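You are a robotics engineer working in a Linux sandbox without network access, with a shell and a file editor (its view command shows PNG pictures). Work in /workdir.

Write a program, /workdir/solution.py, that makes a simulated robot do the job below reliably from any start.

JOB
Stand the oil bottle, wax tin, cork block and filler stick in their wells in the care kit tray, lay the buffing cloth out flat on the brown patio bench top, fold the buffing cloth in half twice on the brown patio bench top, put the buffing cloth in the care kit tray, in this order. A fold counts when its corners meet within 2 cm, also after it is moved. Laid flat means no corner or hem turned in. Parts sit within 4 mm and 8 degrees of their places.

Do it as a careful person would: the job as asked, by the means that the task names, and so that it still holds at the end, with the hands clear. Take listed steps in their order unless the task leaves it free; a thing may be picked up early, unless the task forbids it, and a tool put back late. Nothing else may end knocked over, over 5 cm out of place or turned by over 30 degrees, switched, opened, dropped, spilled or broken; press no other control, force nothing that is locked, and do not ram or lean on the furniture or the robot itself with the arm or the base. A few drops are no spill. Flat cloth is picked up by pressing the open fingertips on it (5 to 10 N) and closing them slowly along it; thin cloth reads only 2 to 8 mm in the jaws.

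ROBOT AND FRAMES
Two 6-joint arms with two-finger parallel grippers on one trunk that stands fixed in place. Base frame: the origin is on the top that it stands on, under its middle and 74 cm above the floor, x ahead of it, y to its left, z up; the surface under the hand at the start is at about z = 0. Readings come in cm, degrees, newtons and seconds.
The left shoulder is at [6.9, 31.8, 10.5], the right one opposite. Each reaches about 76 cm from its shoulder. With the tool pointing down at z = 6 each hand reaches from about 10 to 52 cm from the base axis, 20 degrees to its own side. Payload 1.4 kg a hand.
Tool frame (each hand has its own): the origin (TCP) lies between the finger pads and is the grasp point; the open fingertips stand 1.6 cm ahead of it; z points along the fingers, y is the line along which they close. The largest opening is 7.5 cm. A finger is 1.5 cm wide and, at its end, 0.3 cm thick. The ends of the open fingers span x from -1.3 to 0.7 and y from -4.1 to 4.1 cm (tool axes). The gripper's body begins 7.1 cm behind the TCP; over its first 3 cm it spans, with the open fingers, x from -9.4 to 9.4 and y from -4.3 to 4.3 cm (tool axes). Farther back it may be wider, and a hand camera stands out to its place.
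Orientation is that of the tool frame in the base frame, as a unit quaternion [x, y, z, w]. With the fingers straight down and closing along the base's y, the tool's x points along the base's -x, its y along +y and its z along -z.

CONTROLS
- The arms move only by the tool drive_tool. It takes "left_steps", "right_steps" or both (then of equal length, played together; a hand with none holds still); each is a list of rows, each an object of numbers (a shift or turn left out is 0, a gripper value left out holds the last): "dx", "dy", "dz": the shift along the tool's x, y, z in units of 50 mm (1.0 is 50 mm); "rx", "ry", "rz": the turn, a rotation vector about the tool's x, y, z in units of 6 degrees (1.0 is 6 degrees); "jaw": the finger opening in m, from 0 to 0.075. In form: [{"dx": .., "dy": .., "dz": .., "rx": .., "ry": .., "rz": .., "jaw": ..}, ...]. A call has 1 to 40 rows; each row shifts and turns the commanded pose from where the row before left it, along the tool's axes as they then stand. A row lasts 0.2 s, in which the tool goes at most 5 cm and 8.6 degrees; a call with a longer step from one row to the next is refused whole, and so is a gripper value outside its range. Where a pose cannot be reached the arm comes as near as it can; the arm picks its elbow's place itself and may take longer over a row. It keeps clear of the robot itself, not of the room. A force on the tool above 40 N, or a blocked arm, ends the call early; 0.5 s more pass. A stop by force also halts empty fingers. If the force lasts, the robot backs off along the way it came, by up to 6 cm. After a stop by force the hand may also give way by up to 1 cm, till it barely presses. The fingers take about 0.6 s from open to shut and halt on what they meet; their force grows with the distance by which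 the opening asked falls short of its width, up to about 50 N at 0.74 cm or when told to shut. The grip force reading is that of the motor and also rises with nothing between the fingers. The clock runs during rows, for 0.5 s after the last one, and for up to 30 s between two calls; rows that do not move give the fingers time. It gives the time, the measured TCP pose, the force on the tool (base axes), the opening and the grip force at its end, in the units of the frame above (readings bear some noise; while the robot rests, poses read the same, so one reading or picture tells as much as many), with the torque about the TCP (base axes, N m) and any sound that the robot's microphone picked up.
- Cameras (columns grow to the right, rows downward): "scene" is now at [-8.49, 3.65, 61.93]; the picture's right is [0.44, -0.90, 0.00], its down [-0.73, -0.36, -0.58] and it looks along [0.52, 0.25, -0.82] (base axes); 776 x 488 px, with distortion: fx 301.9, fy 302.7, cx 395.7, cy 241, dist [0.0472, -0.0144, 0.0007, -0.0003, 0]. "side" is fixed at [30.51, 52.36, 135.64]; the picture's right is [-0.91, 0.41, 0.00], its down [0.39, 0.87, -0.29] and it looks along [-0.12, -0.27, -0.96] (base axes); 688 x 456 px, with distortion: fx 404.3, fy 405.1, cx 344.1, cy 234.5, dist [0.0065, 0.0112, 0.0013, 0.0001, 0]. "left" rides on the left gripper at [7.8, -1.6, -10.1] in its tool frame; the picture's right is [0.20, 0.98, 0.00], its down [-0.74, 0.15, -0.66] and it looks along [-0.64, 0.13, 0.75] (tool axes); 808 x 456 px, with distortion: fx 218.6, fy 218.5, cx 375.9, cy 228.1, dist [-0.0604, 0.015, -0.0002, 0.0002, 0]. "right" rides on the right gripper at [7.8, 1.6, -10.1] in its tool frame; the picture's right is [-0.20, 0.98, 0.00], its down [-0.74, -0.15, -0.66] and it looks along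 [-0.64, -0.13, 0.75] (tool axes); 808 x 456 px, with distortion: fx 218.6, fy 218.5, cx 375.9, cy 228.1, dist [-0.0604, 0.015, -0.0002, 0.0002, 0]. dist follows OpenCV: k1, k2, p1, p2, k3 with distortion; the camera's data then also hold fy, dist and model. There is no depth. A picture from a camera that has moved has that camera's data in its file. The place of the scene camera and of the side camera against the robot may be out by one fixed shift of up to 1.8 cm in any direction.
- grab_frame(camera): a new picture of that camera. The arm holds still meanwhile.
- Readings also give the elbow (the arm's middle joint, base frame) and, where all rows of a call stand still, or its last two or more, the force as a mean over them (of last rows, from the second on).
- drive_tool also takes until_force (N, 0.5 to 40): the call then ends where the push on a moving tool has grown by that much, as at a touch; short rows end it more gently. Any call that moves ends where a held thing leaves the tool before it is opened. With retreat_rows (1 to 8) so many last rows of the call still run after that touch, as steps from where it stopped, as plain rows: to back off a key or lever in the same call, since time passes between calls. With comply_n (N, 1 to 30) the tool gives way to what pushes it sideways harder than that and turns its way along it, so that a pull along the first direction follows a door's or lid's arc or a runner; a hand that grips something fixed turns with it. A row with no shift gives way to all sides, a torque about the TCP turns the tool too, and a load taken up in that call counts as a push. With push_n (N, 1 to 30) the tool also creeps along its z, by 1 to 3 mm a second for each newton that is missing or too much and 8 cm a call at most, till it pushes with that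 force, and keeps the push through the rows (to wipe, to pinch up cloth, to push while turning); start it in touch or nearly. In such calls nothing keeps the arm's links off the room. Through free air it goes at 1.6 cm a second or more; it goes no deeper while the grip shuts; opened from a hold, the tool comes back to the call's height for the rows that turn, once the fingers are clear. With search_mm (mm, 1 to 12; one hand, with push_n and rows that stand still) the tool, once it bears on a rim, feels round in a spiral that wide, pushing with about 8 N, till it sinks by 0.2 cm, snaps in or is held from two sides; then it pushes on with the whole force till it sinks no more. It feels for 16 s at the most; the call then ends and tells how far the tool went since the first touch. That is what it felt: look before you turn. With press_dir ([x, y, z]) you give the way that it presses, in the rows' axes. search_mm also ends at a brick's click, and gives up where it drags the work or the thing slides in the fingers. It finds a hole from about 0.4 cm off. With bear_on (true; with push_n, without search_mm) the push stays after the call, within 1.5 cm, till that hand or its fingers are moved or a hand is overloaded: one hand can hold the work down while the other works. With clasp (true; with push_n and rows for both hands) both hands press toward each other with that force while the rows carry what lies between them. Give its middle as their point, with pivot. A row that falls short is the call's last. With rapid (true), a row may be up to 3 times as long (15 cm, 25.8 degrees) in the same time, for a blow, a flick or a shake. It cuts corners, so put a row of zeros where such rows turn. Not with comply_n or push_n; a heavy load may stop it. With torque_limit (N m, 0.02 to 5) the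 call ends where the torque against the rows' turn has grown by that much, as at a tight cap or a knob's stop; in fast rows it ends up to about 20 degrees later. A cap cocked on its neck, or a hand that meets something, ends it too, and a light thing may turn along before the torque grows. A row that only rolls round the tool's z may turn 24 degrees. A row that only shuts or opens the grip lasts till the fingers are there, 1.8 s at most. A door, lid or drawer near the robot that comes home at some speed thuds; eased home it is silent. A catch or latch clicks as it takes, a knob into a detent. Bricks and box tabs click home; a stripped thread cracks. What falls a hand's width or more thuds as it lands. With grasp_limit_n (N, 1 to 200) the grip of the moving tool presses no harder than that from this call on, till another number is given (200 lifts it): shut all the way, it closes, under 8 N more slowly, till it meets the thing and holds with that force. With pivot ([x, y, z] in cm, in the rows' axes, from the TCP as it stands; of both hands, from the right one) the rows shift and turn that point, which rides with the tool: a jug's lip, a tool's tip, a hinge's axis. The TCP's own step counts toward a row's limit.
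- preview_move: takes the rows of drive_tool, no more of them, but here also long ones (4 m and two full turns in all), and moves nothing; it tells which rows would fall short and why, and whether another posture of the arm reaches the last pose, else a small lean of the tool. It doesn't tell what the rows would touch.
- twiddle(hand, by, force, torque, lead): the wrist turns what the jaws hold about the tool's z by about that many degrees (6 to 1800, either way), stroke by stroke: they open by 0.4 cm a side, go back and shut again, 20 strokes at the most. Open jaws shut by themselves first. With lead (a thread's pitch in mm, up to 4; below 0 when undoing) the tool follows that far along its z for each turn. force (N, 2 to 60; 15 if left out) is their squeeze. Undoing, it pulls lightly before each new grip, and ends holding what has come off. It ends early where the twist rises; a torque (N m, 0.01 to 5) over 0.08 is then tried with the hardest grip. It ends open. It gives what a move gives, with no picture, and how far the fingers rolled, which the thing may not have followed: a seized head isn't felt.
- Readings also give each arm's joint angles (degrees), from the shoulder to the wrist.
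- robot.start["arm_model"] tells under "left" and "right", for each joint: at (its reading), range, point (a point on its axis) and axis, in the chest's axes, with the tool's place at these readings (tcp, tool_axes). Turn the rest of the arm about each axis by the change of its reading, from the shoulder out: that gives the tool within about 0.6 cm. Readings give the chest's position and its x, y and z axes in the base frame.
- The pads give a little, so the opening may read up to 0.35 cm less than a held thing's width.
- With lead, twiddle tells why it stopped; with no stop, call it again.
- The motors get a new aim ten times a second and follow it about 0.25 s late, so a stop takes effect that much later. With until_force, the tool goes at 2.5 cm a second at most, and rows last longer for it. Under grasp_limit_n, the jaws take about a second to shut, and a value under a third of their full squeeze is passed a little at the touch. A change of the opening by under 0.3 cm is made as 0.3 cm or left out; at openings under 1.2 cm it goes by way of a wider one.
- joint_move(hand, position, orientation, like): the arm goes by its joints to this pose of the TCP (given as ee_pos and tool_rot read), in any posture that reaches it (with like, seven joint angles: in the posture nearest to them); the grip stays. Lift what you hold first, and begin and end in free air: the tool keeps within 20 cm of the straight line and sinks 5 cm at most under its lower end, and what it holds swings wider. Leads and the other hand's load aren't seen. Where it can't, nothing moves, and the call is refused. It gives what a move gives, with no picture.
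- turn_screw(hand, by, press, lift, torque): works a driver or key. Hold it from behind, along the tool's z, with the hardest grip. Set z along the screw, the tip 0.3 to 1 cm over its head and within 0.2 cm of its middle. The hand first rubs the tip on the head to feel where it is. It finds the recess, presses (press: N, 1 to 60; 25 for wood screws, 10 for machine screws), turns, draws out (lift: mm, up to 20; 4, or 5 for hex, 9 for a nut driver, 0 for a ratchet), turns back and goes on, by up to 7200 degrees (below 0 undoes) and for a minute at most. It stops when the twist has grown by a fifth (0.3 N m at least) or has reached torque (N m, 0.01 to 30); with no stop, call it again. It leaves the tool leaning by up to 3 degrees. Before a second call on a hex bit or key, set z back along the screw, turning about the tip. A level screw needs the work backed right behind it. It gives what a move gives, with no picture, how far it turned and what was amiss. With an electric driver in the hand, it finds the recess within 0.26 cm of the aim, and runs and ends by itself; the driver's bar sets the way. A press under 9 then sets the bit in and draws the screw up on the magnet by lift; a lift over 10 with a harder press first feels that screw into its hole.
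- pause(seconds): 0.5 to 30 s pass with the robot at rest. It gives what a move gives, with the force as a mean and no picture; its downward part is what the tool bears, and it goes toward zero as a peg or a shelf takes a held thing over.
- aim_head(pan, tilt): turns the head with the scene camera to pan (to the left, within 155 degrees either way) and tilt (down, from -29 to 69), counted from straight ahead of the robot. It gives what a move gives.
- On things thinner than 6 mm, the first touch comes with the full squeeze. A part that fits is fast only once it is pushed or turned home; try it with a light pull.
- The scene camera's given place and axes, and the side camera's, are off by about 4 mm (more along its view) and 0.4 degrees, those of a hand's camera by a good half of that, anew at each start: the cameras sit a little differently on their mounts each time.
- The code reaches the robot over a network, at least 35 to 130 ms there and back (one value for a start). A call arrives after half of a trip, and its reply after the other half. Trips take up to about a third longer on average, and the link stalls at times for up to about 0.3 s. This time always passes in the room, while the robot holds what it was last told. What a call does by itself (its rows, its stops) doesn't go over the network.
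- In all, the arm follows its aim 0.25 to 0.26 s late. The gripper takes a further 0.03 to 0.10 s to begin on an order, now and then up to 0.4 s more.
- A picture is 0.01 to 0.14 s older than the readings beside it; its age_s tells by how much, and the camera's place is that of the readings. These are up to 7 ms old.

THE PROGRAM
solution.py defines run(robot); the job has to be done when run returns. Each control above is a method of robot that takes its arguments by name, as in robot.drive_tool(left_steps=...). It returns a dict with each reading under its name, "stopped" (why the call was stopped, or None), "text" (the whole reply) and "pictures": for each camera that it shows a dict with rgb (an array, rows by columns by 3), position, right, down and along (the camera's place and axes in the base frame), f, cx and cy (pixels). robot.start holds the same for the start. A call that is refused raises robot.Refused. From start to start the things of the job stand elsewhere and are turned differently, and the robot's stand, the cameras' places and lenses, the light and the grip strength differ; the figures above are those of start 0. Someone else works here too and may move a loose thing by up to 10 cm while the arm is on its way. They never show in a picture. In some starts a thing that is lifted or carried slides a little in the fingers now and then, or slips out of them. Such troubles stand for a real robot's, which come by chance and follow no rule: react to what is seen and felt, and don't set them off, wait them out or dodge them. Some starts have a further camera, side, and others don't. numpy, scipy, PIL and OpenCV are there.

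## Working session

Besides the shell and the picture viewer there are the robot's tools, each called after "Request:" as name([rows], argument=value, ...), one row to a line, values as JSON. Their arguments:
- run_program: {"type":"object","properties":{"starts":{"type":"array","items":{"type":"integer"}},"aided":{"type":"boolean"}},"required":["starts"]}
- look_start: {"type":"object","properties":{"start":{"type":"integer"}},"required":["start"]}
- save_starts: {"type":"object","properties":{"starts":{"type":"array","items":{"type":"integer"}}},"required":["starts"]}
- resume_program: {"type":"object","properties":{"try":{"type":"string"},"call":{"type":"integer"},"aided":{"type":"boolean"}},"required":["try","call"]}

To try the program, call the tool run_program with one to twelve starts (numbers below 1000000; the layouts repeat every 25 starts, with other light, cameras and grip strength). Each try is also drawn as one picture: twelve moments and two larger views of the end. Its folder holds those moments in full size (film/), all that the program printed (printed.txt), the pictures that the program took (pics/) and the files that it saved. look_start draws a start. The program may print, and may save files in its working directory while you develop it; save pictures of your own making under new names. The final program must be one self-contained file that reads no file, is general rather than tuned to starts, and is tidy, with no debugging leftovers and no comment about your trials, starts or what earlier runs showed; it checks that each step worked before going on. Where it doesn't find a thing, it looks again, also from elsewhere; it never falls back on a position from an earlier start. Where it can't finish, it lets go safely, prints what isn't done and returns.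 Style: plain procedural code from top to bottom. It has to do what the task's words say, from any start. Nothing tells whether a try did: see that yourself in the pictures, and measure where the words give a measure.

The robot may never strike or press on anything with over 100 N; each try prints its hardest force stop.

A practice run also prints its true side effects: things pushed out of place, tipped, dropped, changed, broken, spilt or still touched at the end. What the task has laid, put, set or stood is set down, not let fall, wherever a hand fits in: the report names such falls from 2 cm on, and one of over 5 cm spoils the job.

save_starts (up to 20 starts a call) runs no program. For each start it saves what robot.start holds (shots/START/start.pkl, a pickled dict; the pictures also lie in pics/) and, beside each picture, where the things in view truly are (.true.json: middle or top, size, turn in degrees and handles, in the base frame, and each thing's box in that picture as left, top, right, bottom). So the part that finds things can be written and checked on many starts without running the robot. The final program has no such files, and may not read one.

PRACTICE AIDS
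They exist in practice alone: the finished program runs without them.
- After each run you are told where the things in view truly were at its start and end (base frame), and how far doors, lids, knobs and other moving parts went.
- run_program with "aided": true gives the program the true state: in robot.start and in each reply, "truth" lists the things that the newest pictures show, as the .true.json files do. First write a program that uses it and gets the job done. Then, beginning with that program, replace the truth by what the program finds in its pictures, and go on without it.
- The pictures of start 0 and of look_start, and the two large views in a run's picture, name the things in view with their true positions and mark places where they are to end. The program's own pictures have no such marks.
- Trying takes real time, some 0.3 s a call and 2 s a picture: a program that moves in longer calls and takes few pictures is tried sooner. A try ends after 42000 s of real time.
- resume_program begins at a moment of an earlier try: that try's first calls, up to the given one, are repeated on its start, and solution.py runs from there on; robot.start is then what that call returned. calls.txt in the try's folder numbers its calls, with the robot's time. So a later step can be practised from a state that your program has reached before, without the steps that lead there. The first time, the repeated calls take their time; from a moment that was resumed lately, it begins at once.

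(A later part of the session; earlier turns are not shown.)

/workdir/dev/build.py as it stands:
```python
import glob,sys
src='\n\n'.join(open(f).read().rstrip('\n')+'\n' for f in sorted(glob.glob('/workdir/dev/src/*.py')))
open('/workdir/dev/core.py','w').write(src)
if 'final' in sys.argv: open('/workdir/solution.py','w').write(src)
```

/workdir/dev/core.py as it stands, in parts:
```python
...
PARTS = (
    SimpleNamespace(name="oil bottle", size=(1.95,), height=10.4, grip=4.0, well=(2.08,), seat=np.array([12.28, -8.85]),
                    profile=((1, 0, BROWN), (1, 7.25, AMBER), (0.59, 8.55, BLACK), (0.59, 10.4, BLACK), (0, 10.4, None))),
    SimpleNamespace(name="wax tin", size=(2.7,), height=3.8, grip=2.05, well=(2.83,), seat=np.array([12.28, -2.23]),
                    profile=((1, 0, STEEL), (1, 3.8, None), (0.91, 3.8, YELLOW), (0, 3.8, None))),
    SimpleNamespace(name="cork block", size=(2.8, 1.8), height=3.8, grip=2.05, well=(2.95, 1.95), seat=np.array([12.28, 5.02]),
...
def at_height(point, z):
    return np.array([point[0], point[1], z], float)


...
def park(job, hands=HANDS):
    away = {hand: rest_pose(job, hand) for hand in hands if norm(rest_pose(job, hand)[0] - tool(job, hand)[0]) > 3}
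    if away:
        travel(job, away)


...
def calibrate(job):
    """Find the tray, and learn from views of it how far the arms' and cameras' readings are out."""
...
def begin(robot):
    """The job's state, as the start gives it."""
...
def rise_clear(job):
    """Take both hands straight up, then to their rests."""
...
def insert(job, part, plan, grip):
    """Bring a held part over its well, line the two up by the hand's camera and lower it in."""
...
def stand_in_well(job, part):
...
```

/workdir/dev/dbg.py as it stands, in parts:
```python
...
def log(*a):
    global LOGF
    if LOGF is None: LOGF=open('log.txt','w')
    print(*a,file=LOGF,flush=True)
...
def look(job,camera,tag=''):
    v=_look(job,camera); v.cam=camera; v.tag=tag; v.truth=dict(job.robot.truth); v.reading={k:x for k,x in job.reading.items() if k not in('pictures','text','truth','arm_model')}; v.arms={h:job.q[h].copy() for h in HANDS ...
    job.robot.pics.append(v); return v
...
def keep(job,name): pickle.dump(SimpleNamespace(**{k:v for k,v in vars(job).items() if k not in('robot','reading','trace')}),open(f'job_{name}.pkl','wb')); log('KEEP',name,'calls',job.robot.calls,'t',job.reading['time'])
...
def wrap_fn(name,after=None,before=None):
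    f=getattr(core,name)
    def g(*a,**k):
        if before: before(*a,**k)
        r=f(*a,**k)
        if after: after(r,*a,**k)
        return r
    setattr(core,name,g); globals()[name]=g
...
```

```bash
cd /workdir; cat dev/src/70_cloth.py dev/src/72_pinch.py dev/src/74_flatten.py; cat dev/show.py dev/showp.py dev/data.py
```

```text
# --------------------------------------------------------------------------- seeing the cloth


def yellowness(view):
    """Near 1 on the cloth, near 0 on wood and on white."""
    r, g, b = cv2.split(smooth(view, 0.7))
    return np.clip(((g - b) / (g + b + 12) - 0.2) / 0.24, 0, 1) * np.clip((g / (r + 3) - 0.56) / 0.08, 0, 1)


def cloth_shape(job, view, z=0.3, cell=0.2):
    """The largest yellow patch outside the tray, mapped on the level z, or None. Its outline runs anticlockwise."""
    ground = grid_points((-25, 75), (-75, 100), cell, z)
    mask = sample(yellowness(view) * ~view.hidden, project(view, ground)) > 0.5
    mask &= ~inside(np.add(TRAY_HALF, 0.5), (0, 0), place_points(invert(job.tray), ground))
    mask = cv2.morphologyEx(mask.astype(np.uint8), cv2.MORPH_OPEN, np.ones((3, 3)))
    mask = cv2.morphologyEx(mask, cv2.MORPH_CLOSE, np.ones((5, 5)))
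    contour = max(cv2.findContours(mask, cv2.RETR_EXTERNAL, cv2.CHAIN_APPROX_NONE)[0], key=cv2.contourArea, default=None)
    if contour is None or cv2.contourArea(contour) * cell ** 2 < 40:
        return None
    mask = cv2.drawContours(np.zeros_like(mask), [contour], 0, 1, -1)
    edge = ground[contour[:, 0, 1], contour[:, 0, 0], :2]
    return SimpleNamespace(outline=edge, area=mask.sum() * cell ** 2, points=ground[mask > 0][:, :2], cell=cell,
                           origin=ground[0, 0, :2], depth=cv2.distanceTransform(mask, cv2.DIST_L2, 5) * cell)


def depth_in(shape, points):
    """How far points lie inside the shape's outline."""
    return sample(shape.depth, ((points - shape.origin) / shape.cell)[..., ::-1])


def see_cloth(job, places=((36, -18), (10, 60), (30, -45), (35, 20))):
    """Get the arms out of the way and look for the cloth."""
    park(job)
    for place in places:
        shape = cloth_shape(job, look_towards(job, place))
        if shape:
            return shape
    raise Trouble("the cloth isn't in sight")


def sharp_corners(outline, most=125):
    """Indices of the points where an outline turns a corner of at most so many degrees."""
    ahead, behind = np.roll(outline, -18, 0) - outline, np.roll(outline, 18, 0) - outline
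    angles = np.degrees(np.arctan2(ahead[:, 0] * behind[:, 1] - ahead[:, 1] * behind[:, 0], (ahead * behind).sum(1))) % 360
    angles += np.arange(len(angles)) * 1e-6
    least = np.min([np.roll(angles, shift) for shift in range(-15, 16)], axis=0)
    return np.flatnonzero((angles == least) & (angles < most))


def straight_run(outline, first, way, tolerance=1.3):
    """The far end of the straight stretch of outline that begins at a point and runs one way round."""
    points = outline[(first + way * np.arange(len(outline) // 2)) % len(outline)] - outline[first]
    lengths = np.linalg.norm(points, axis=1) + 1e-9
    off = np.abs(points[:, None, 0] * points[:, 1] - points[:, None, 1] * points[:, 0]) / lengths[:, None]
    straight = np.tril(off).max(1) < tolerance
    return outline[first] + points[np.argmax(lengths * straight)]
# --------------------------------------------------------------------------- pinching the cloth


def pinch_pose(job, hand, point, jaw_heading):
    """The most upright clear pose with level fingertips on a point of the bench and the jaws along a heading, or None."""
    yaw = bearing(hand, point) + wrap(jaw_heading + 90 - bearing(hand, point), 180)
    near_base = norm(point[:2] - ARM_BASE[hand][:2]) < 22
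    for pitch in (-15, -8, 0) * near_base + tuple(range(5, 41, 4)):
        for turn in (0, 180):
            axes = attitude(yaw + turn, -pitch if turn else pitch)
            poses = [tip_pose(at_height(point, z), axes) for z in (0, 4)]
            if all(joints_for(job, hand, pose, 5) is not None for pose in poses) and clearance(job, hand, poses, 5) > 1:
                return poses[0]
    return None


def pinch_near(job, hand, shape, target, jaw_heading, margin):
    """The cost and pose of the best pinch near a point of the outline, with both fingertips well on the cloth."""
    points = shape.points[np.linalg.norm(shape.points - target, axis=1) < 9]
    options = []
    for turn in (0, 20, -20, 45, -45, 70, -70, 90):
        across = direction(jaw_heading + turn) * PINCH_OPENING / 2
        fits = np.min([depth_in(shape, points + side * across) for side in (-1, 0, 1)], axis=0) > margin
        if fits.any():
            point = min(points[fits], key=lambda point: norm(point - target))
            pose = pinch_pose(job, hand, point, jaw_heading + turn)
            if pose:
                options.append((norm(point - target) + abs(turn) / 30 + 8 * (1 + pose[1][2, 2]), pose))
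    return min(options, key=lambda option: option[0], default=(math.inf, None))


def hover(job, spots, opening):
    travel(job, {hand: (pose[0] + 4 * UP, pose[1]) for hand, pose in spots.items()}, dict.fromkeys(spots, opening))


def press(job, spots, force, heights=(3, 2, 1.2, 0.6, 0.2)):
    """Bring the fingertips down on the bench at these poses and bear down."""
    follow(job, {hand: [must_reach(job, hand, (pose[0] + UP * z, pose[1])) for z in (*heights, 0.1, 0.1, 0.1)]
                 for hand, pose in spots.items()}, forces=[0] * len(heights) + [force / 2, force, force])


def pinch(job, spots, force=7.0):
    """Press the open fingertips on the cloth at these poses and close them along it."""
    press(job, spots, force)
    for _ in range(4):
        try:
            return set_jaws(job, {hand: [*np.linspace(width(job, hand), 1.3, 5)[1:], 0]
                                  if width(job, hand) > 1.7 else [0] * 5 for hand in spots})
        except Trouble:
            press(job, spots, force, ())


def holds_cloth(job, hand):
    return width(job, hand) > 0.1


def let_go(job, hands, opening=PINCH_OPENING, rise=6.0):
    """Open the fingers and lift them off the cloth."""
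    set_jaws(job, {hand: [opening] for hand in hands})
    carry(job, {hand: [tip_of(tool(job, hand)) + rise * UP] for hand in hands}, step=2)


def take(job, spots, inward):
    """Pinch the cloth at these poses; a hand that comes up empty tries again a little further in."""
    hover(job, spots, PINCH_OPENING)
    for attempt in range(1, 4):
        pinch(job, spots)
        spots = {hand: (pose[0] + at_height(0.6 * inward[hand], 0), pose[1]) for hand, pose in spots.items()
                 if not holds_cloth(job, hand)}
        if not spots:
            return
        glide(job, {hand: [(pose[0] + 4 * UP, pose[1])] for hand, pose in spots.items()})
        set_jaws(job, {hand: [PINCH_OPENING + 0.5 * attempt] for hand in spots})
    raise Trouble("the fingers don't get hold of the cloth")
# --------------------------------------------------------------------------- laying the cloth out


def left_lane(job):
    """The y along which the left hand works beside the tray."""
    return min(place_points(job.tray, box_corners((-16.5, 16.5), (-12.8, 12.8), (0,)))[:, 1].min() - 6, -3.0)


def round_base(hand, radius, angle, z):
    return at_height(ARM_BASE[hand][:2] + radius * direction(angle), z)


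def fetch_cloth(job, shape):
    """Lift the heap by its most outlying tip, bring it over and draw it out along the bench."""
    middle, hand = shape.points.mean(0), "left"
    tips = sorted(shape.outline[sharp_corners(shape.outline, 150)], key=lambda tip: -norm(tip - middle))
    for tip in tips:
        _, pose = pinch_near(job, hand, shape, tip, heading(tip - middle) + 90, 1.6)
        if pose:
            break
    else:
        raise Trouble("the cloth is out of reach")
    take(job, {hand: pose}, {hand: unit(middle - tip)})
    start, lane = bearing(hand, tip), left_lane(job)
    end = np.array([22.0, lane - 17])
    carry(job, {hand: [at_height(tip_of(pose), 20), round_base(hand, 27, start, 55)]}, {hand: attitude(start, 20)}, 3.5)
    arc = [easy_pose(job, hand, round_base(hand, 27, angle, 56), pitch=60) for angle in np.linspace(start, -55, 4)[1:]]
    follow(job, joint_paths(job, {hand: arc}))
    carry(job, {hand: [at_height(end, 49)]}, {hand: attitude(bearing(hand, end), 20)})
    carry(job, {hand: [(30, lane - 15, 38), (42, lane - 8, 22), (52, lane, 4)]}, {hand: attitude(-40, 20)})
    let_go(job, [hand])
    return unit(end - (52, lane))


def choose_hem(shape, trail):
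    """Two points of the outline to lift the cloth by: the ends of a hem if one shows, else those farthest apart."""
    edge, hems = shape.outline, []
    corners = sharp_corners(edge)
    for first in corners:
        lag = (edge[corners] @ trail).max() - edge[first] @ trail
        for way in (1, -1):
            end = straight_run(edge, first, way)
            length = norm(end - edge[first])
            if shape.area > 0.38 * CLOTH_SIDE ** 2 and 17 < length < CLOTH_SIDE + 3.5:
                hems.append((length - 1.5 * lag + 0.25 * (end - edge[first]) @ trail, edge[first], end))
    spans = np.linalg.norm(edge[:, None] - edge, axis=-1)
    ends = edge[list(np.unravel_index(spans.argmax(), spans.shape))]
    return [hem[1:] for hem in sorted(hems, key=lambda hem: -hem[0]) if hem[0] > 8] + [tuple(ends)]


def plan_pinches(job, shape, ends):
    """Poses for both hands at two points of the outline, or None if they can't both get there."""
    plans = []
    for order in (ends, ends[::-1]):
        best = {hand: pinch_near(job, hand, shape, end, heading(ends[1] - ends[0]), 1.5) for hand, end in zip(HANDS, order)}
        spots = {hand: pose for hand, (_, pose) in best.items()}
        turn = abs(wrap(heading(order[0] - order[1]) - 90))
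        if all(spots.values()) and turn < 115 and arm_gap(job, {hand: must_reach(job, hand, spots[hand]) for hand in HANDS}) > 2:
            plans.append((best["left"][0] + best["right"][0] + turn / 20, spots))
    return min(plans, key=lambda plan: plan[0], default=(0, None))[1]


def hands_apart(job):
    return norm(tip_of(tool(job, "left")) - tip_of(tool(job, "right")))


def stretch(job):
    """Draw the right hand away till the taut cloth holds it back; gives the distance between the hands."""
    tip, apart = tip_of(tool(job, "right")), hands_apart(job)
    for extra in np.arange(1.5, 1.4 * CLOTH_SIDE - apart, 1.5):
        carry(job, {"right": [tip - (0, extra, 0)]})
        if apart + extra - hands_apart(job) > 1.3:
            break
    return hands_apart(job)


def lay_out(job, shape, spots):
    """Lift the cloth with both hands, stretch it and draw it down on the bench, the pinched face up."""
    tips = {hand: tip_of(pose)[:2] for hand, pose in spots.items()}
    middle, across = shape.points.mean(0), tips["left"] - tips["right"]
    take(job, spots, {hand: unit(middle - tips[hand]) for hand in HANDS})
    outward = (middle - tips["right"]) @ (-across[1], across[0]) > 0 or shape.area < 0.75 * CLOTH_SIDE ** 2
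    turn, lane, apart = rot_z(wrap(90 - heading(across))), left_lane(job), hands_apart(job) - 1
    axes = {hand: turn @ spots[hand][1] for hand in HANDS}
    x = 25.0 if outward else 53.0
    lanes = {"left": lane, "right": lane - apart}
    carry(job, {hand: [at_height(tips[hand], 8), at_height((tips[hand] + (38, lanes[hand])) / 2, 22),
                       (38, lanes[hand], 33), (x, lanes[hand], 36)] for hand in HANDS}, axes)
    lanes["right"] = lane - stretch(job) + 0.3
    way = ((25, 32), (33, 26), (44, 16), (52, 7), (55, 2.5)) if outward else ((52, 33), (42, 28), (32, 18), (23, 7), (19, 2.5))
    carry(job, {hand: [(x, lanes[hand], z) for x, z in way] for hand in HANDS}, axes, 2)
    let_go(job, HANDS)
    return np.array([-1.0 if outward else 1.0, 0.0])
"""show.py run[,run] [tagfilter] : top views of the logged scene/side pictures"""
import sys; sys.path.insert(0,'/workdir/dev')
from dbg import *
from mont import mont
import glob
def top(v,xs=(5,65),ys=(-58,12),cell=.22,z=0.2):
    G=grid_points(xs,ys,cell,z)[::-1,::-1]; im=sample(v.rgb.astype(np.float32),project(v,G)).astype(np.uint8)[:,:,::-1].copy()
    t=v.truth.get('buffing cloth')
    if t:
        for k,p in enumerate(t['own_corners']):
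            p=on_plane(v,project(v,np.array(p,float)),z); c=(int((G[0,0,1]-p[1])/cell),int((G[0,0,0]-p[0])/cell)); cv2.circle(im,c,2,(0,0,255),-1); cv2.putText(im,str(k),(c[0]+3,c[1]),0,.4,(255,0,0),1)
    return im
if __name__=='__main__':
    ims=[];lab=[]; tags=sys.argv[2].split(',') if len(sys.argv)>2 else None
    for d in sorted(sum([glob.glob(f'/workdir/runs/{r}*') for r in sys.argv[1].split(',')],[])):
        run=d.split('/')[-1]; job,V=load(run)
        for v in V:
            if v.tag and (not tags or any(v.tag.startswith(t) for t in tags)):
                if v.cam=='side': v.pose=v.given[0]+job.scene_error[:3],v.given[1]
                ims.append(top(v) if v.cam not in HANDS else cv2.resize(v.rgb[20:340,170:580,::-1],(319,273))); lab.append(run[9:]+' '+v.tag)
    mont(ims,int(sys.argv[3]) if len(sys.argv)>3 else min(5,len(ims)),float(sys.argv[4]) if len(sys.argv)>4 else 1,'/workdir/dev/m1.png',lab)
"""showp.py run:idx,idx ... : hand pictures with part fits (idx counts pictures having fits from hand cams)"""
import sys; sys.path.insert(0,'/workdir/dev')
from dbg import *
from mont import mont
ims=[];lab=[]
for a in sys.argv[1:]:
    run,idx=a.split(':'); job,V=load(run); W=[v for v in V if v.cam in HANDS and (getattr(v,'fits',None) or v.tag)]
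    for i in map(int,idx.split(',')):
        v=W[i]; k=1.25; x0,y0=206,40; im=v.rgb[:,:,::-1].copy(); im[v.hidden]=(im[v.hidden]*.8+(25,0,0)).astype(np.uint8)
        im=cv2.resize(im[y0:y0+256,x0:x0+340],None,fx=k,fy=k,interpolation=cv2.INTER_CUBIC)
        for name,pose,cam in getattr(v,'fits',[])[-1:]:
            part=[p for p in PARTS if p.name==name][0]
            pts,_=part_edges(part,place_points(invert(pose),cam[0]))
            for u in project(v,place_points(pose,pts),cam): cv2.circle(im,tuple(((u-(x0,y0)+.5)*k-.5).round().astype(int)),0,(0,255,0),-1)
        ims.append(im); lab.append(f'{run[9:]}:{i}')
mont(ims,3,1,'/workdir/dev/m1.png',lab)
"""test pictures with true poses: yields (job, view, {name:pose})"""
import sys; sys.path.insert(0,'/workdir/dev')
from dbg import *
from truth import things
def true_places(T):
    P={}
    for part in PARTS:
        for n,t in T.items():
            if n.endswith(part.name): P[part.name]=(at_height(t['centre'],t['foot_top_z'][0]),rot_z(t['yaw']+90))
    return P
def tray_of(T):
    t=T['care kit tray']
    return (at_height(t['centre'],0),np.eye(3)) if 'centre' in t and t['centre'][2]>1 else (at_height(np.add((t.get('centre') or t['top'])[:2],(3.9,0)),0),np.eye(3))
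def shots():
    for s in range(25):
        st=pickle.load(open(f'/workdir/shots/{s}/start.pkl','rb')); T=things(s)
        v=make_view(st['pictures']['scene']); v.cam='scene'; job=SimpleNamespace(tray=tray_of(T),places={})
        if fit_to_tray(v,job.tray,(1.5,1.),(10,7,5,3,2)): yield f's{s}',job,v,true_places(T)
def runs(names,cams):
    for run in names:
        job,V=load(run); P=true_places(V[0].truth); job.tray=tray_of(V[0].truth); job.places={}
        for k,v in enumerate(V[:11]):
            if v.cam in cams:
                if v.cam in HANDS: v.pose=camera_pose(job,v.cam,v.q)
                if fit_to_tray(v,job.tray,(1.5,1.),(10,7,5,3,2)): yield f'{run}:{k}',job,v,P
R27=('027_start2','027_start16','027_start19','027_start24')
```

```bash
cd /workdir; python3 dev/build.py; cat > solution.py <<'E'
import sys; sys.path.insert(0,'/workdir/dev')
from dbg import *
def _fit(r,job,view,part,*a,**k):
    view.fits=getattr(view,'fits',[])+[(part.name,r[0],view.pose)]
wrap_fn('fit_part',_fit)
@guarded
def run(robot,box):
    job=begin(robot); box.append(job); job.trace=log
    rise_clear(job); calibrate(job); keep(job,'cal')
    for k,part in enumerate(PARTS):
        stand_in_well(job,part); log('DONE',part.name,job.reading['time'],robot.calls)
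    park(job); look(job,'scene','end'); keep(job,'parts')
    for part in PARTS:
        t=[t for n,t in robot.truth.items() if n.endswith(part.name)][0]
        log('END',part.name,np.array(t['centre'])-robot.truth['care kit tray']['centre']-at_height(part.seat,part.height/2-1.2),t['tilt'])
E
```

```text
(no output)
```

Request:
run_program(starts=[4,14,0,6,7,9], aided=true)

```text
start 4: the program ran to its end; ended at 158 s after 95 calls; force stops 0; side effects: none; picture: runs/030_start4/film.png
truly, at the start (base frame, cm): worktop oil bottle middle [46.5, -9.8, 5.2], turned 160.0 degrees; wax tin middle [53.8, 25.9, 1.9], turned -67.0 degrees; cork block middle [53.7, 37.6, 1.9], turned -82.0 degrees; filler stick middle [37.2, 40.2, 3.4], turned 32.0 degrees; buffing cloth middle [5.6, 63.0, 1.8], its own corners [[18.3, 65.6, 0.3], [6.0, 67.8, 0.1], [-6.3, 68.9, 0.1], [0.5, 50.2, 0.1]], 23% lying open; brown patio bench top top [27.0, -15.0, 0.0], turned -90.0 degrees; care kit tray top [28.6, 17.0, 0.6], turned -90.0 degrees; care kit tray middle [32.5, 17.0, 1.8], turned 90.0 degrees
truly, at the end (base frame, cm): worktop oil bottle middle [44.6, 8.1, 5.8], turned -175.0 degrees; wax tin middle [44.5, 15.0, 2.5], turned -116.0 degrees; cork block middle [53.7, 37.6, 1.9], turned -82.0 degrees; filler stick middle [37.2, 40.2, 3.4], turned 32.0 degrees; buffing cloth middle [5.6, 63.0, 1.8], its own corners [[18.3, 65.6, 0.3], [6.0, 67.8, 0.1], [-6.3, 68.9, 0.1], [0.5, 50.2, 0.1]], 23% lying open; brown patio bench top top [27.0, -15.0, 0.0], turned -90.0 degrees; care kit tray top [28.5, 17.0, 0.6], turned -90.0 degrees; care kit carton middle [4.5, -61.0, 5.5], turned 96.0 degrees

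start 14: the program ran to its end; ended at 188 s after 97 calls; force stops 1, the hardest at 47 N; side effects: none; picture: runs/030_start14/film.png
truly, at the start (base frame, cm): worktop oil bottle middle [55.1, 39.3, 5.2], turned -79.0 degrees; wax tin middle [50.0, -11.7, 1.9], turned -146.0 degrees; cork block middle [53.9, 28.9, 1.9], turned 158.0 degrees; filler stick middle [54.1, 21.7, 3.4], turned -180.0 degrees; buffing cloth middle [3.9, 57.7, 2.0], its own corners [[17.3, 60.3, 0.1], [4.2, 62.1, 0.1], [-8.4, 63.5, 0.1], [0.4, 49.6, 0.1]], 21% lying open; brown patio bench top top [27.0, -15.0, 0.0], turned -90.0 degrees; care kit tray top [28.6, 17.0, 0.6], turned -90.0 degrees
truly, at the end (base frame, cm): worktop oil bottle middle [44.6, 8.3, 5.8], turned -123.0 degrees; wax tin middle [44.5, 15.0, 2.5], turned -134.0 degrees; cork block middle [53.9, 28.9, 1.9], turned 158.0 degrees; filler stick middle [55.0, 17.6, 0.9], turned -168.0 degrees; buffing cloth middle [3.9, 57.7, 2.0], its own corners [[17.3, 60.3, 0.1], [4.2, 62.1, 0.1], [-8.4, 63.5, 0.1], [0.4, 49.6, 0.1]], 21% lying open; brown patio bench top top [27.0, -15.0, 0.0], turned -90.0 degrees; care kit tray top [28.5, 17.0, 0.6], turned -90.0 degrees; care kit carton middle [4.9, -57.3, 5.5], turned 92.0 degrees

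start 0: the program ran to its end; ended at 351 s after 234 calls; force stops 0; side effects: none; picture: runs/030_start0/film.png
truly, at the start (base frame, cm): worktop oil bottle middle [53.2, 29.5, 5.2], turned -67.0 degrees; wax tin middle [45.4, -4.7, 1.9], turned -56.0 degrees; cork block middle [54.7, 11.2, 1.9], turned -75.0 degrees; filler stick middle [42.1, 34.7, 3.4], turned 131.0 degrees; buffing cloth middle [10.1, 65.9, 2.1], its own corners [[22.6, 69.8, 0.1], [10.0, 71.5, 0.1], [-2.6, 70.9, 0.1], [6.6, 54.9, 0.1]], 23% lying open; brown patio bench top top [27.0, -15.0, 0.0], turned -90.0 degrees; care kit tray top [28.6, 17.0, 0.6], turned -90.0 degrees
truly, at the end (base frame, cm): worktop oil bottle middle [44.6, 8.2, 5.8], turned -113.0 degrees; wax tin middle [44.6, 14.8, 2.5], turned -67.0 degrees; cork block middle [44.6, 22.1, 2.5], turned 90.0 degrees; filler stick middle [44.7, 26.9, 4.0], turned 120.0 degrees; buffing cloth middle [10.1, 65.9, 2.1], its own corners [[22.6, 69.8, 0.1], [10.0, 71.5, 0.1], [-2.6, 70.9, 0.1], [6.6, 54.9, 0.1]], 23% lying open; brown patio bench top top [27.0, -15.0, 0.0], turned -90.0 degrees; care kit tray top [28.5, 17.0, 0.6], turned -90.0 degrees; care kit carton middle [4.5, -61.0, 5.5], turned 96.0 degrees

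start 6: the program ran to its end; ended at 261 s after 168 calls; force stops 0; side effects: none; picture: runs/030_start6/film.png
truly, at the start (base frame, cm): worktop oil bottle middle [33.8, 31.9, 5.2], turned 75.0 degrees; wax tin middle [50.3, 11.6, 1.9], turned 68.0 degrees; cork block middle [42.0, -11.5, 1.9], turned 112.0 degrees; filler stick middle [48.8, 24.8, 3.4], turned 80.0 degrees; buffing cloth middle [7.4, 60.4, 2.1], its own corners [[20.1, 64.6, 0.2], [7.4, 65.3, 0.1], [-5.5, 65.3, 0.1], [2.8, 50.8, 0.1]], 21% lying open; brown patio bench top top [22.0, -20.0, 0.0], turned -90.0 degrees; care kit tray top [23.6, 12.0, 0.6], turned -90.0 degrees; care kit tray middle [27.5, 12.0, 1.8], turned 90.0 degrees
truly, at the end (base frame, cm): worktop oil bottle middle [39.6, 3.1, 5.8], turned 27.0 degrees; wax tin middle [39.7, 9.7, 2.5], turned 44.0 degrees; cork block middle [39.8, 17.0, 2.5], turned -90.0 degrees; filler stick middle [39.7, 21.9, 4.0], turned 7.0 degrees; buffing cloth middle [7.4, 60.4, 2.1], its own corners [[20.1, 64.6, 0.2], [7.4, 65.3, 0.1], [-5.5, 65.3, 0.1], [2.8, 50.8, 0.1]], 21% lying open; brown patio bench top top [22.0, -20.0, 0.0], turned -90.0 degrees; care kit tray top [23.5, 12.0, 0.6], turned -90.0 degrees; care kit carton middle [-0.5, -66.0, 5.5], turned 96.0 degrees

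start 7: the program ran to its end; ended at 256 s after 152 calls; force stops 0; side effects: none; picture: runs/030_start7/film.png
truly, at the start (base frame, cm): worktop oil bottle middle [53.2, 27.9, 5.2], turned 9.0 degrees; wax tin middle [52.4, -5.6, 1.9], turned 126.0 degrees; cork block middle [53.3, 14.3, 1.9], turned -157.0 degrees; filler stick middle [44.9, 38.1, 3.4], turned -67.0 degrees; buffing cloth middle [13.4, 66.2, 1.8], its own corners [[26.0, 69.8, 0.3], [13.4, 71.7, 0.1], [-0.5, 70.2, 0.1], [9.1, 59.8, 0.4]], 25% lying open; brown patio bench top top [27.0, -15.0, 0.0], turned -90.0 degrees; care kit tray top [28.6, 17.0, 0.6], turned -90.0 degrees
truly, at the end (base frame, cm): worktop oil bottle middle [44.6, 8.3, 5.8], turned -27.0 degrees; wax tin middle [44.7, 14.9, 2.5], turned 127.0 degrees; cork block middle [44.5, 22.1, 2.5], turned -90.0 degrees; filler stick middle [44.8, 26.8, 4.0], turned -79.0 degrees; buffing cloth middle [13.4, 66.2, 1.8], its own corners [[26.0, 69.8, 0.3], [13.4, 71.7, 0.1], [-0.5, 70.2, 0.1], [9.1, 59.8, 0.4]], 25% lying open; brown patio bench top top [27.0, -15.0, 0.0], turned -90.0 degrees; care kit tray top [28.5, 17.0, 0.6], turned -90.0 degrees; care kit carton middle [4.5, -61.0, 5.5], turned 96.0 degrees

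start 9: the program ran to its end; ended at 255 s after 165 calls; force stops 0; side effects: none; picture: runs/030_start9/film.png
truly, at the start (base frame, cm): worktop oil bottle middle [54.4, 25.4, 5.2], turned -25.0 degrees; wax tin middle [54.9, 18.1, 1.9], turned 95.0 degrees; cork block middle [43.8, -7.7, 1.9], turned 152.0 degrees; filler stick middle [58.6, 31.2, 3.4], turned -152.0 degrees; buffing cloth middle [13.7, 60.1, 1.9], its own corners [[26.6, 63.6, 0.1], [14.1, 66.2, 0.1], [3.9, 66.8, 0.1], [7.7, 51.4, 0.2]], 22% lying open; brown patio bench top top [27.0, -15.0, 0.0], turned -90.0 degrees; care kit tray top [28.6, 17.0, 0.6], turned -90.0 degrees; care kit tray middle [32.5, 17.0, 1.8], turned 90.0 degrees
truly, at the end (base frame, cm): worktop oil bottle middle [44.3, 8.0, 5.8], turned -36.0 degrees; wax tin middle [44.7, 14.6, 2.5], turned 99.0 degrees; cork block middle [44.5, 22.0, 2.5], turned -90.0 degrees; filler stick middle [44.4, 26.7, 4.0], turned -162.0 degrees; buffing cloth middle [13.7, 60.1, 1.9], its own corners [[26.6, 63.6, 0.1], [14.1, 66.2, 0.1], [3.9, 66.8, 0.1], [7.7, 51.4, 0.2]], 22% lying open; brown patio bench top top [27.0, -15.0, 0.0], turned -90.0 degrees; care kit tray top [28.3, 16.9, 0.6], turned -90.0 degrees; care kit carton middle [4.5, -61.0, 5.5], turned 96.0 degrees
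```

```bash
cd /workdir/runs; for s in 4 14; do echo == $s; cat 030_start$s/log.txt | cut -c1-200; done
```

```text
== 4
KEEP cal calls 36 t 57.3
tray [-0.   -0.01  0.  ]
plan oil bottle True right 6.2 28 24 3.9 [ 47.24 -10.13  -0.  ] [-0.  0.  1.]
hover 0.67 [-0.32 -0.05 -0.27]
held [0.77 0.81 0.81] [ 0.05 -0.02 -0.  ] [-0.01  0.08  0.02]
off [-0.18 -0.22  3.53] [-0.46  0.76 23.31]
held [0.77 0.77 0.75] [ 0.02 -0.01 -0.01] [ 0.02  0.04 -0.  ]
off [-0.07 -0.08  2.72] [-0.39  0.71 23.35]
held [0.64 0.64 0.65] [ 0.01 -0.   -0.01] [-0.02  0.03  0.01]
off [0.06 0.06 1.6 ] [-0.4   0.57 23.47]
down [ 0.1   0.04 -0.72]
down [-0.02  0.06 -0.17]
tray [0. 0. 0.]
known oil bottle 0.79 0.4
known wax tin 0.8 0.59
known cork block 0.84 0.76
known filler stick 0.87 0.65
DONE oil bottle 104.2 62
tray [-0. -0.  0.]
known oil bottle 0.78 0.4
known wax tin 0.8 0.59
known cork block 0.87 0.76
known filler stick 0.9 0.65
plan wax tin True left 8.9 24 0 5.4 [54.25 25.57  0.02] [-0. -0.  1.]
hover 0.64 [ 0.54  0.17 -0.21]
held [0.53 0.75 0.72] [-0.21  0.    0.1 ] [-0.01  0.63  0.  ]
off [0.01 0.67 3.36] [  0.84   2.26 -46.99]
held [0.79 0.84 0.81] [-0.  0.  0.] [-0.02 -0.03  0.01]
off [-0.14  0.1   2.74] [  0.27   0.45 -47.76]
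held [0.78 0.76 0.79] [-0.  0. -0.] [-0.01 -0.02  0.  ]
off [ 0.17 -0.15  2.66] [  0.04  -0.41 -47.88]
held [0.74 0.76 0.75] [-0. -0.  0.] [ 0.01  0.01 -0.  ]
off [ 0.08 -0.12  2.14] [ -0.02  -0.46 -47.81]
down [-0.06 -0.01 -0.09]
down [ 0.   -0.01  0.07]
tray [-0.01 -0.    0.  ]
known oil bottle 0.72 0.4
known wax tin 0.61 0.3
known cork block 0.83 0.73
known filler stick 0.91 0.65
known wax tin 0.55 0.33
known wax tin 0.61 0.32
FAILED Traceback (most recent call last):
  File "/workdir/dev/dbg.py", line 82, in run
    try: f(Spy(robot),box)
         ~^^^^^^^^^^^^^^^^
  File "solution.py", line 11, in run
    stand_in_well(job,part); log('DONE',part.name,job.reading['time'],robot.calls)
    ~~~~~~~~~~~~~^^^^^^^^^^
  File "/workdir/dev/core.py", line 1329, in stand_in_well
    survey(job, part)
    ~~~~~~^^^^^^^^^^^
  File "/workdir/dev/core.py", line 1308, in survey
    raise Trouble(f"the {needed.name} isn't in sight")
core.Trouble: the wax tin isn't in sight

== 14
KEEP cal calls 36 t 59.3
tray [0. 0. 0.]
plan oil bottle True left 4.7 20 12 3.9 [55.52 39.41  0.  ] [-0. -0.  1.]
hover 0.7 [-0.29  0.63 -0.25]
held [0.62 0.75 0.71] [ 0.01  0.01 -0.02] [-0.02  0.06 -0.  ]
off [-1.    0.19  2.82] [  0.43   2.84 -48.05]
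held [0.67 0.75 0.78] [0.02 0.   0.01] [-0.02  0.04  0.  ]
off [ 0.17 -0.21  2.84] [  0.06  -0.46 -48.23]
held [0.6  0.75 0.75] [0.01 0.   0.  ] [-0.02  0.04  0.01]
off [ 0.13 -0.03  2.24] [  0.16  -0.35 -48.07]
down [0.12 0.01 0.03]
down [ 0.01 -0.11  0.02]
tray [-0.01  0.01  0.  ]
known oil bottle 0.84 0.38
known wax tin 0.69 0.77
known cork block 0.92 0.84
known filler stick 0.3 -0.67
DONE oil bottle 104.7 62
tray [0. 0. 0.]
known oil bottle 0.81 0.39
known wax tin 0.69 0.77
known cork block 0.92 0.84
known filler stick 0.76 0.41
plan wax tin True left 11.0 40 312 5.4 [ 50.33 -11.69   0.01] [-0.  0.  1.]
hover 0.71 [ 1.   -0.36  0.22]
held [0.55 0.66 0.61] [0.07 0.03 0.04] [-0.02  0.01  0.02]
off [-1.21  0.12  3.2 ] [ 1.56  2.06 12.44]
held [0.58 0.67 0.7 ] [0.02 0.05 0.01] [-0.05 -0.04  0.04]
off [ 0.17 -0.06  3.2 ] [-0.02 -0.35 12.2 ]
held [0.72 0.77 0.77] [0.02 0.04 0.  ] [-0.06 -0.09  0.04]
off [0.15 0.   2.47] [-0.04 -0.45 12.28]
down [ 0.12  0.02 -0.15]
down [ 0.13 -0.16 -0.09]
tray [-0. -0.  0.]
known oil bottle 0.82 0.39
known wax tin 0.66 0.31
known cork block 0.92 0.85
known filler stick 0.74 0.41
plan wax tin False right 10.7 48 0 5.4 [  9.9  -48.15   2.7 ] [-0.92 -0.4   0.  ]
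STOPPED drive_tool stopped in row 19 (right hand): the force on the tool passed its limit at 47 N (the readings are from after the stop); the commanded pose is now the measured one
TROUBLE stopped in row 19 (right hand): the force on the tool passed its limit at 47 N (the readings are from after the stop); the commanded pose is now the measured one
tray [0. 0. 0.]
known oil bottle 0.83 0.39
known wax tin 0.57 0.28
known cork block 0.92 0.84
known filler stick 0.76 0.4
known wax tin 0.42 0.09
known wax tin 0.0 0.0
FAILED Traceback (most recent call last):
  File "/workdir/dev/dbg.py", line 82, in run
    try: f(Spy(robot),box)
         ~^^^^^^^^^^^^^^^^
  File "solution.py", line 11, in run
    stand_in_well(job,part); log('DONE',part.name,job.reading['time'],robot.calls)
    ~~~~~~~~~~~~~^^^^^^^^^^
  File "/workdir/dev/core.py", line 1329, in stand_in_well
    survey(job, part)
    ~~~~~~^^^^^^^^^^^
  File "/workdir/dev/core.py", line 1308, in survey
    raise Trouble(f"the {needed.name} isn't in sight")
core.Trouble: the wax tin isn't in sight
```

```bash
cd /workdir/runs; for s in 0 6 7 9; do echo == $s; grep -E "plan|TROUBLE|DONE|END|STOP|hover|FAILED" 030_start$s/log.txt | cut -c1-200; done
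```

```text
== 0
plan oil bottle True left 4.2 16 0 3.9 [53.41 29.54 -0.  ] [-0. -0.  1.]
hover 0.63 [-0.33  0.46 -0.11]
TROUBLE the oil bottle doesn't go into its well
plan oil bottle True left 4.2 16 300 3.9 [24.07 -5.44 -0.  ] [-0. -0.  1.]
hover 0.66 [ 0.52 -0.61  0.18]
DONE oil bottle 195.7 132
plan wax tin True left 8.9 24 324 5.4 [45.68 -4.78 -0.  ] [0. 0. 1.]
hover 0.61 [ 0.74 -0.    0.06]
DONE wax tin 237.5 161
plan cork block False left 11.5 32 270 5.6 [54.97 11.15 -0.05] [-0.  0.  1.]
hover 0.7 [ 0.05 -0.27 -0.08]
plan cork block True left 4.0 4 180 3.6 [23.23 -5.49 -0.  ] [-0. -0.  1.]
hover 0.62 [ 0.74 -0.61  0.21]
DONE cork block 316.4 207
plan filler stick True left 4.3 4 12 1.8 [42.32 34.69 -0.05] [-0. -0.  1.]
hover 0.66 [-0.18  0.3  -0.1 ]
DONE filler stick 350.2 233
FAILED Traceback (most recent call last):
    log('END',part.name,np.array(t['centre'])-robot.truth['care kit tray']['centre']-at_height(part.seat,part.height/2-1.2),t['tilt'])
== 6
plan oil bottle True left 3.6 8 0 3.9 [34.22 31.99 -0.  ] [-0. -0.  1.]
hover 0.57 [-0.04  0.04 -0.03]
DONE oil bottle 102.1 65
plan wax tin True left 8.8 24 336 5.4 [50.48 11.6   0.03] [ 0. -0.  1.]
hover 0.67 [-0.22 -0.01 -0.16]
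DONE wax tin 142.5 92
plan cork block False right 3.4 4 0 3.6 [ 42.27 -11.46  -0.01] [-0. -0.  1.]
hover 0.92 [-0.16 -0.18 -0.04]
plan cork block True left 3.7 0 0 3.6 [24.24 -9.21  0.1 ] [ 0. -0.  1.]
hover 0.8 [ 0.12 -0.14  0.09]
DONE cork block 219.3 138
plan filler stick True left 4.1 4 348 1.8 [49.19 24.84 -0.03] [-0. -0.  1.]
hover 0.61 [ 0.12 -0.13  0.  ]
DONE filler stick 259.5 167
FAILED Traceback (most recent call last):
    log('END',part.name,np.array(t['centre'])-robot.truth['care kit tray']['centre']-at_height(part.seat,part.height/2-1.2),t['tilt'])
== 7
plan oil bottle True left 4.2 16 0 3.9 [53.57 27.8  -0.  ] [-0. -0.  1.]
hover 0.65 [-0.05  0.26 -0.04]
DONE oil bottle 103.7 65
plan wax tin True left 9.9 36 324 5.4 [52.83 -5.71  0.  ] [-0.  0.  1.]
hover 0.62 [ 0.44 -0.14  0.22]
DONE wax tin 162.3 95
plan cork block True left 5.6 20 180 3.6 [54.03 12.47 -0.05] [-0. -0.  1.]
hover 0.8 [-0.01 -0.21 -0.01]
DONE cork block 208.2 125
plan filler stick True left 4.2 0 12 1.8 [45.34 38.01 -0.05] [-0. -0.  1.]
hover 0.64 [-0.19  0.13 -0.1 ]
DONE filler stick 250.7 151
FAILED Traceback (most recent call last):
    log('END',part.name,np.array(t['centre'])-robot.truth['care kit tray']['centre']-at_height(part.seat,part.height/2-1.2),t['tilt'])
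== 9
plan oil bottle True left 5.9 20 324 3.9 [54.79 25.51 -0.  ] [-0. -0.  1.]
hover 0.67 [-0.03 -0.37 -0.04]
DONE oil bottle 100.5 63
plan wax tin True left 8.9 24 348 5.4 [55.49 15.68  0.01] [-0. -0.  1.]
hover 0.62 [ 0.47  0.33 -0.11]
DONE wax tin 138.5 89
plan cork block False right 3.6 4 0 3.6 [44.36 -7.7  -0.04] [-0. -0.  1.]
hover 0.79 [-0.17 -0.21 -0.12]
plan cork block True left 3.7 0 180 3.6 [24.97 -5.86  0.  ] [-0. -0.  1.]
hover 0.77 [ 0.24 -0.33  0.06]
DONE cork block 216.5 135
plan filler stick True left 6.2 24 0 1.8 [58.97 31.39 -0.03] [-0. -0.  1.]
hover 0.7 [ 0.04  0.38 -0.09]
DONE filler stick 254.2 164
FAILED Traceback (most recent call last):
    log('END',part.name,np.array(t['centre'])-robot.truth['care kit tray']['centre']-at_height(part.seat,part.height/2-1.2),t['tilt'])
```

```bash
cd /workdir/runs; head -75 030_start0/log.txt | cut -c1-160; cat 030_start14/calls.txt | sed -n 36,64p | cut -c1-200
```

```text
KEEP cal calls 36 t 56.3
tray [ 0.01 -0.    0.  ]
plan oil bottle True left 4.2 16 0 3.9 [53.41 29.54 -0.  ] [-0. -0.  1.]
hover 0.63 [-0.33  0.46 -0.11]
held [0.34 0.61 0.47] [ 0.57  0.   -0.23] [ 0.01  0.86 -0.  ]
off [-0.92  0.48  3.21] [  1.44   3.22 -35.53]
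held [0.46 0.47 0.46] [-0. -0. -0.] [ 0.   -0.02  0.  ]
off [-0.22 -0.21  2.95] [ -0.08  -0.03 -35.59]
held [0.48 0.47 0.46] [ 0. -0. -0.] [ 0.01 -0.01 -0.  ]
off [ 0.02 -0.11  2.52] [ -0.07  -0.38 -35.93]
down [-0.13  0.04  1.05]
down [0.02 0.14 1.03]
down [-0.02 -0.01  1.02]
held [0.46 0.48 0.48] [ 0.02 -0.01 -0.01] [ 0.02  0.03 -0.01]
off [-0.11 -0.18  4.16] [ -0.04  -0.58 -35.57]
held [0.44 0.49 0.49] [ 0.   -0.   -0.01] [ 0.  0. -0.]
off [-0.17 -0.07  3.09] [  0.     0.07 -35.63]
held [0.51 0.49 0.51] [-0.  0. -0.] [ 0.   -0.02 -0.  ]
off [ 0.17 -0.21  2.47] [ -0.08  -0.55 -35.68]
held [0.45 0.44 0.46] [ 0.   -0.01  0.  ] [ 0.03 -0.01 -0.01]
off [ 0.09 -0.14  2.21] [ -0.19  -0.35 -35.76]
down [0.08 0.06 1.03]
down [0.03 0.06 1.08]
down [ 0.07 -0.02  1.09]
held [0.42 0.46 0.45] [ 0.02  0.   -0.01] [ 0.01  0.02 -0.  ]
off [-0.06  0.03  3.71] [  0.02   0.13 -35.65]
held [0.45 0.47 0.4 ] [-0.01  0.01 -0.  ] [ 0.   -0.02 -0.  ]
off [ 0.04 -0.04  3.03] [ -0.01  -0.05 -35.57]
held [0.51 0.51 0.47] [-0.01  0.    0.  ] [-0.   -0.02 -0.  ]
off [-0.   -0.03  2.29] [ -0.04   0.02 -35.59]
down [-0.1   0.05  0.99]
down [0.04 0.21 0.97]
down [0.09 0.16 0.94]
held [0.42 0.46 0.49] [-0.   -0.01 -0.  ] [ 0.01 -0.   -0.  ]
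off [-0.08 -0.2   3.9 ] [  0.17  -0.18 -35.86]
held [0.44 0.49 0.5 ] [-0.01 -0.    0.  ] [ 0.01 -0.03 -0.  ]
off [-0.07 -0.26  3.03] [ -0.12  -0.13 -35.39]
held [0.46 0.49 0.42] [ 0.  0. -0.] [ 0.01 -0.   -0.  ]
off [-0.05 -0.09  2.64] [ -0.14   0.02 -35.88]
down [-0.14  0.13  1.02]
down [-0.14  0.12  0.99]
down [-0.    0.03  0.99]
TROUBLE the oil bottle doesn't go into its well
tray [-0.01  0.    0.  ]
known wax tin 0.85 0.74
known cork block 0.96 0.67
known filler stick 0.86 0.73
plan oil bottle True left 4.2 16 300 3.9 [24.07 -5.44 -0.  ] [-0. -0.  1.]
hover 0.66 [ 0.52 -0.61  0.18]
held [0.55 0.52 0.57] [-0.    0.06 -0.02] [-0.09  0.03  0.  ]
off [-0.39  0.03  3.77] [ 1.71  0.17 24.1 ]
held [0.53 0.57 0.56] [ 0.01  0.02 -0.01] [-0.03  0.04  0.  ]
off [-0.28 -0.09  2.52] [ 0.29  1.03 23.76]
held [0.53 0.59 0.58] [0.01 0.01 0.  ] [ 0.01  0.04 -0.01]
off [-0.08 -0.05  1.74] [ 0.27  0.65 23.77]
down [ 0.08  0.03 -0.52]
down [-0.07 -0.21 -0.05]
tray [-0.01 -0.    0.  ]
known oil bottle 0.8 0.4
known wax tin 0.85 0.73
known cork block 0.8 0.52
known filler stick 0.89 0.72
DONE oil bottle 195.7 132
tray [-0. -0.  0.]
known oil bottle 0.8 0.4
known wax tin 0.85 0.73
known cork block 0.81 0.52
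known filler stick 0.9 0.73
plan wax tin True left 8.9 24 324 5.4 [45.68 -4.78 -0.  ] [0. 0. 1.]
hover 0.61 [ 0.74 -0.    0.06]
held [0.79 0.74 0.8 ] [ 0.03 -0.    0.01] [ 0.01 -0.   -0.01]
off [-1.17  0.55  3.32] [  1.6    2.65 -11.22]
held [0.82 0.76 0.76] [ 0.  0. -0.] [ 0.   -0.01 -0.  ]
off [ 0.34 -0.34  3.4 ] [ -0.34  -0.9  -11.79]
held [0.8  0.72 0.75] [ 0.  0. -0.] [ 0.01 -0.01 -0.  ]
36 59.3 s drive_tool
37 59.4 s grab_frame
38 69.5 s drive_tool
39 70.5 s drive_tool
40 71.6 s pause
41 71.7 s grab_frame
42 74.4 s drive_tool
43 75.6 s pause
44 77.0 s drive_tool
45 78.2 s pause
46 80.5 s drive_tool
47 80.6 s grab_frame
48 82.6 s drive_tool
49 86.1 s drive_tool
50 86.2 s grab_frame
51 87.8 s drive_tool
52 88.9 s pause
53 89.0 s grab_frame
54 90.6 s drive_tool
55 91.7 s pause
56 91.8 s grab_frame
57 94.2 s drive_tool
58 95.8 s drive_tool
59 97.2 s drive_tool
60 100.0 s drive_tool
61 104.7 s drive_tool
62 104.8 s grab_frame
63 113.5 s grab_frame
64 121.6 s drive_tool
```

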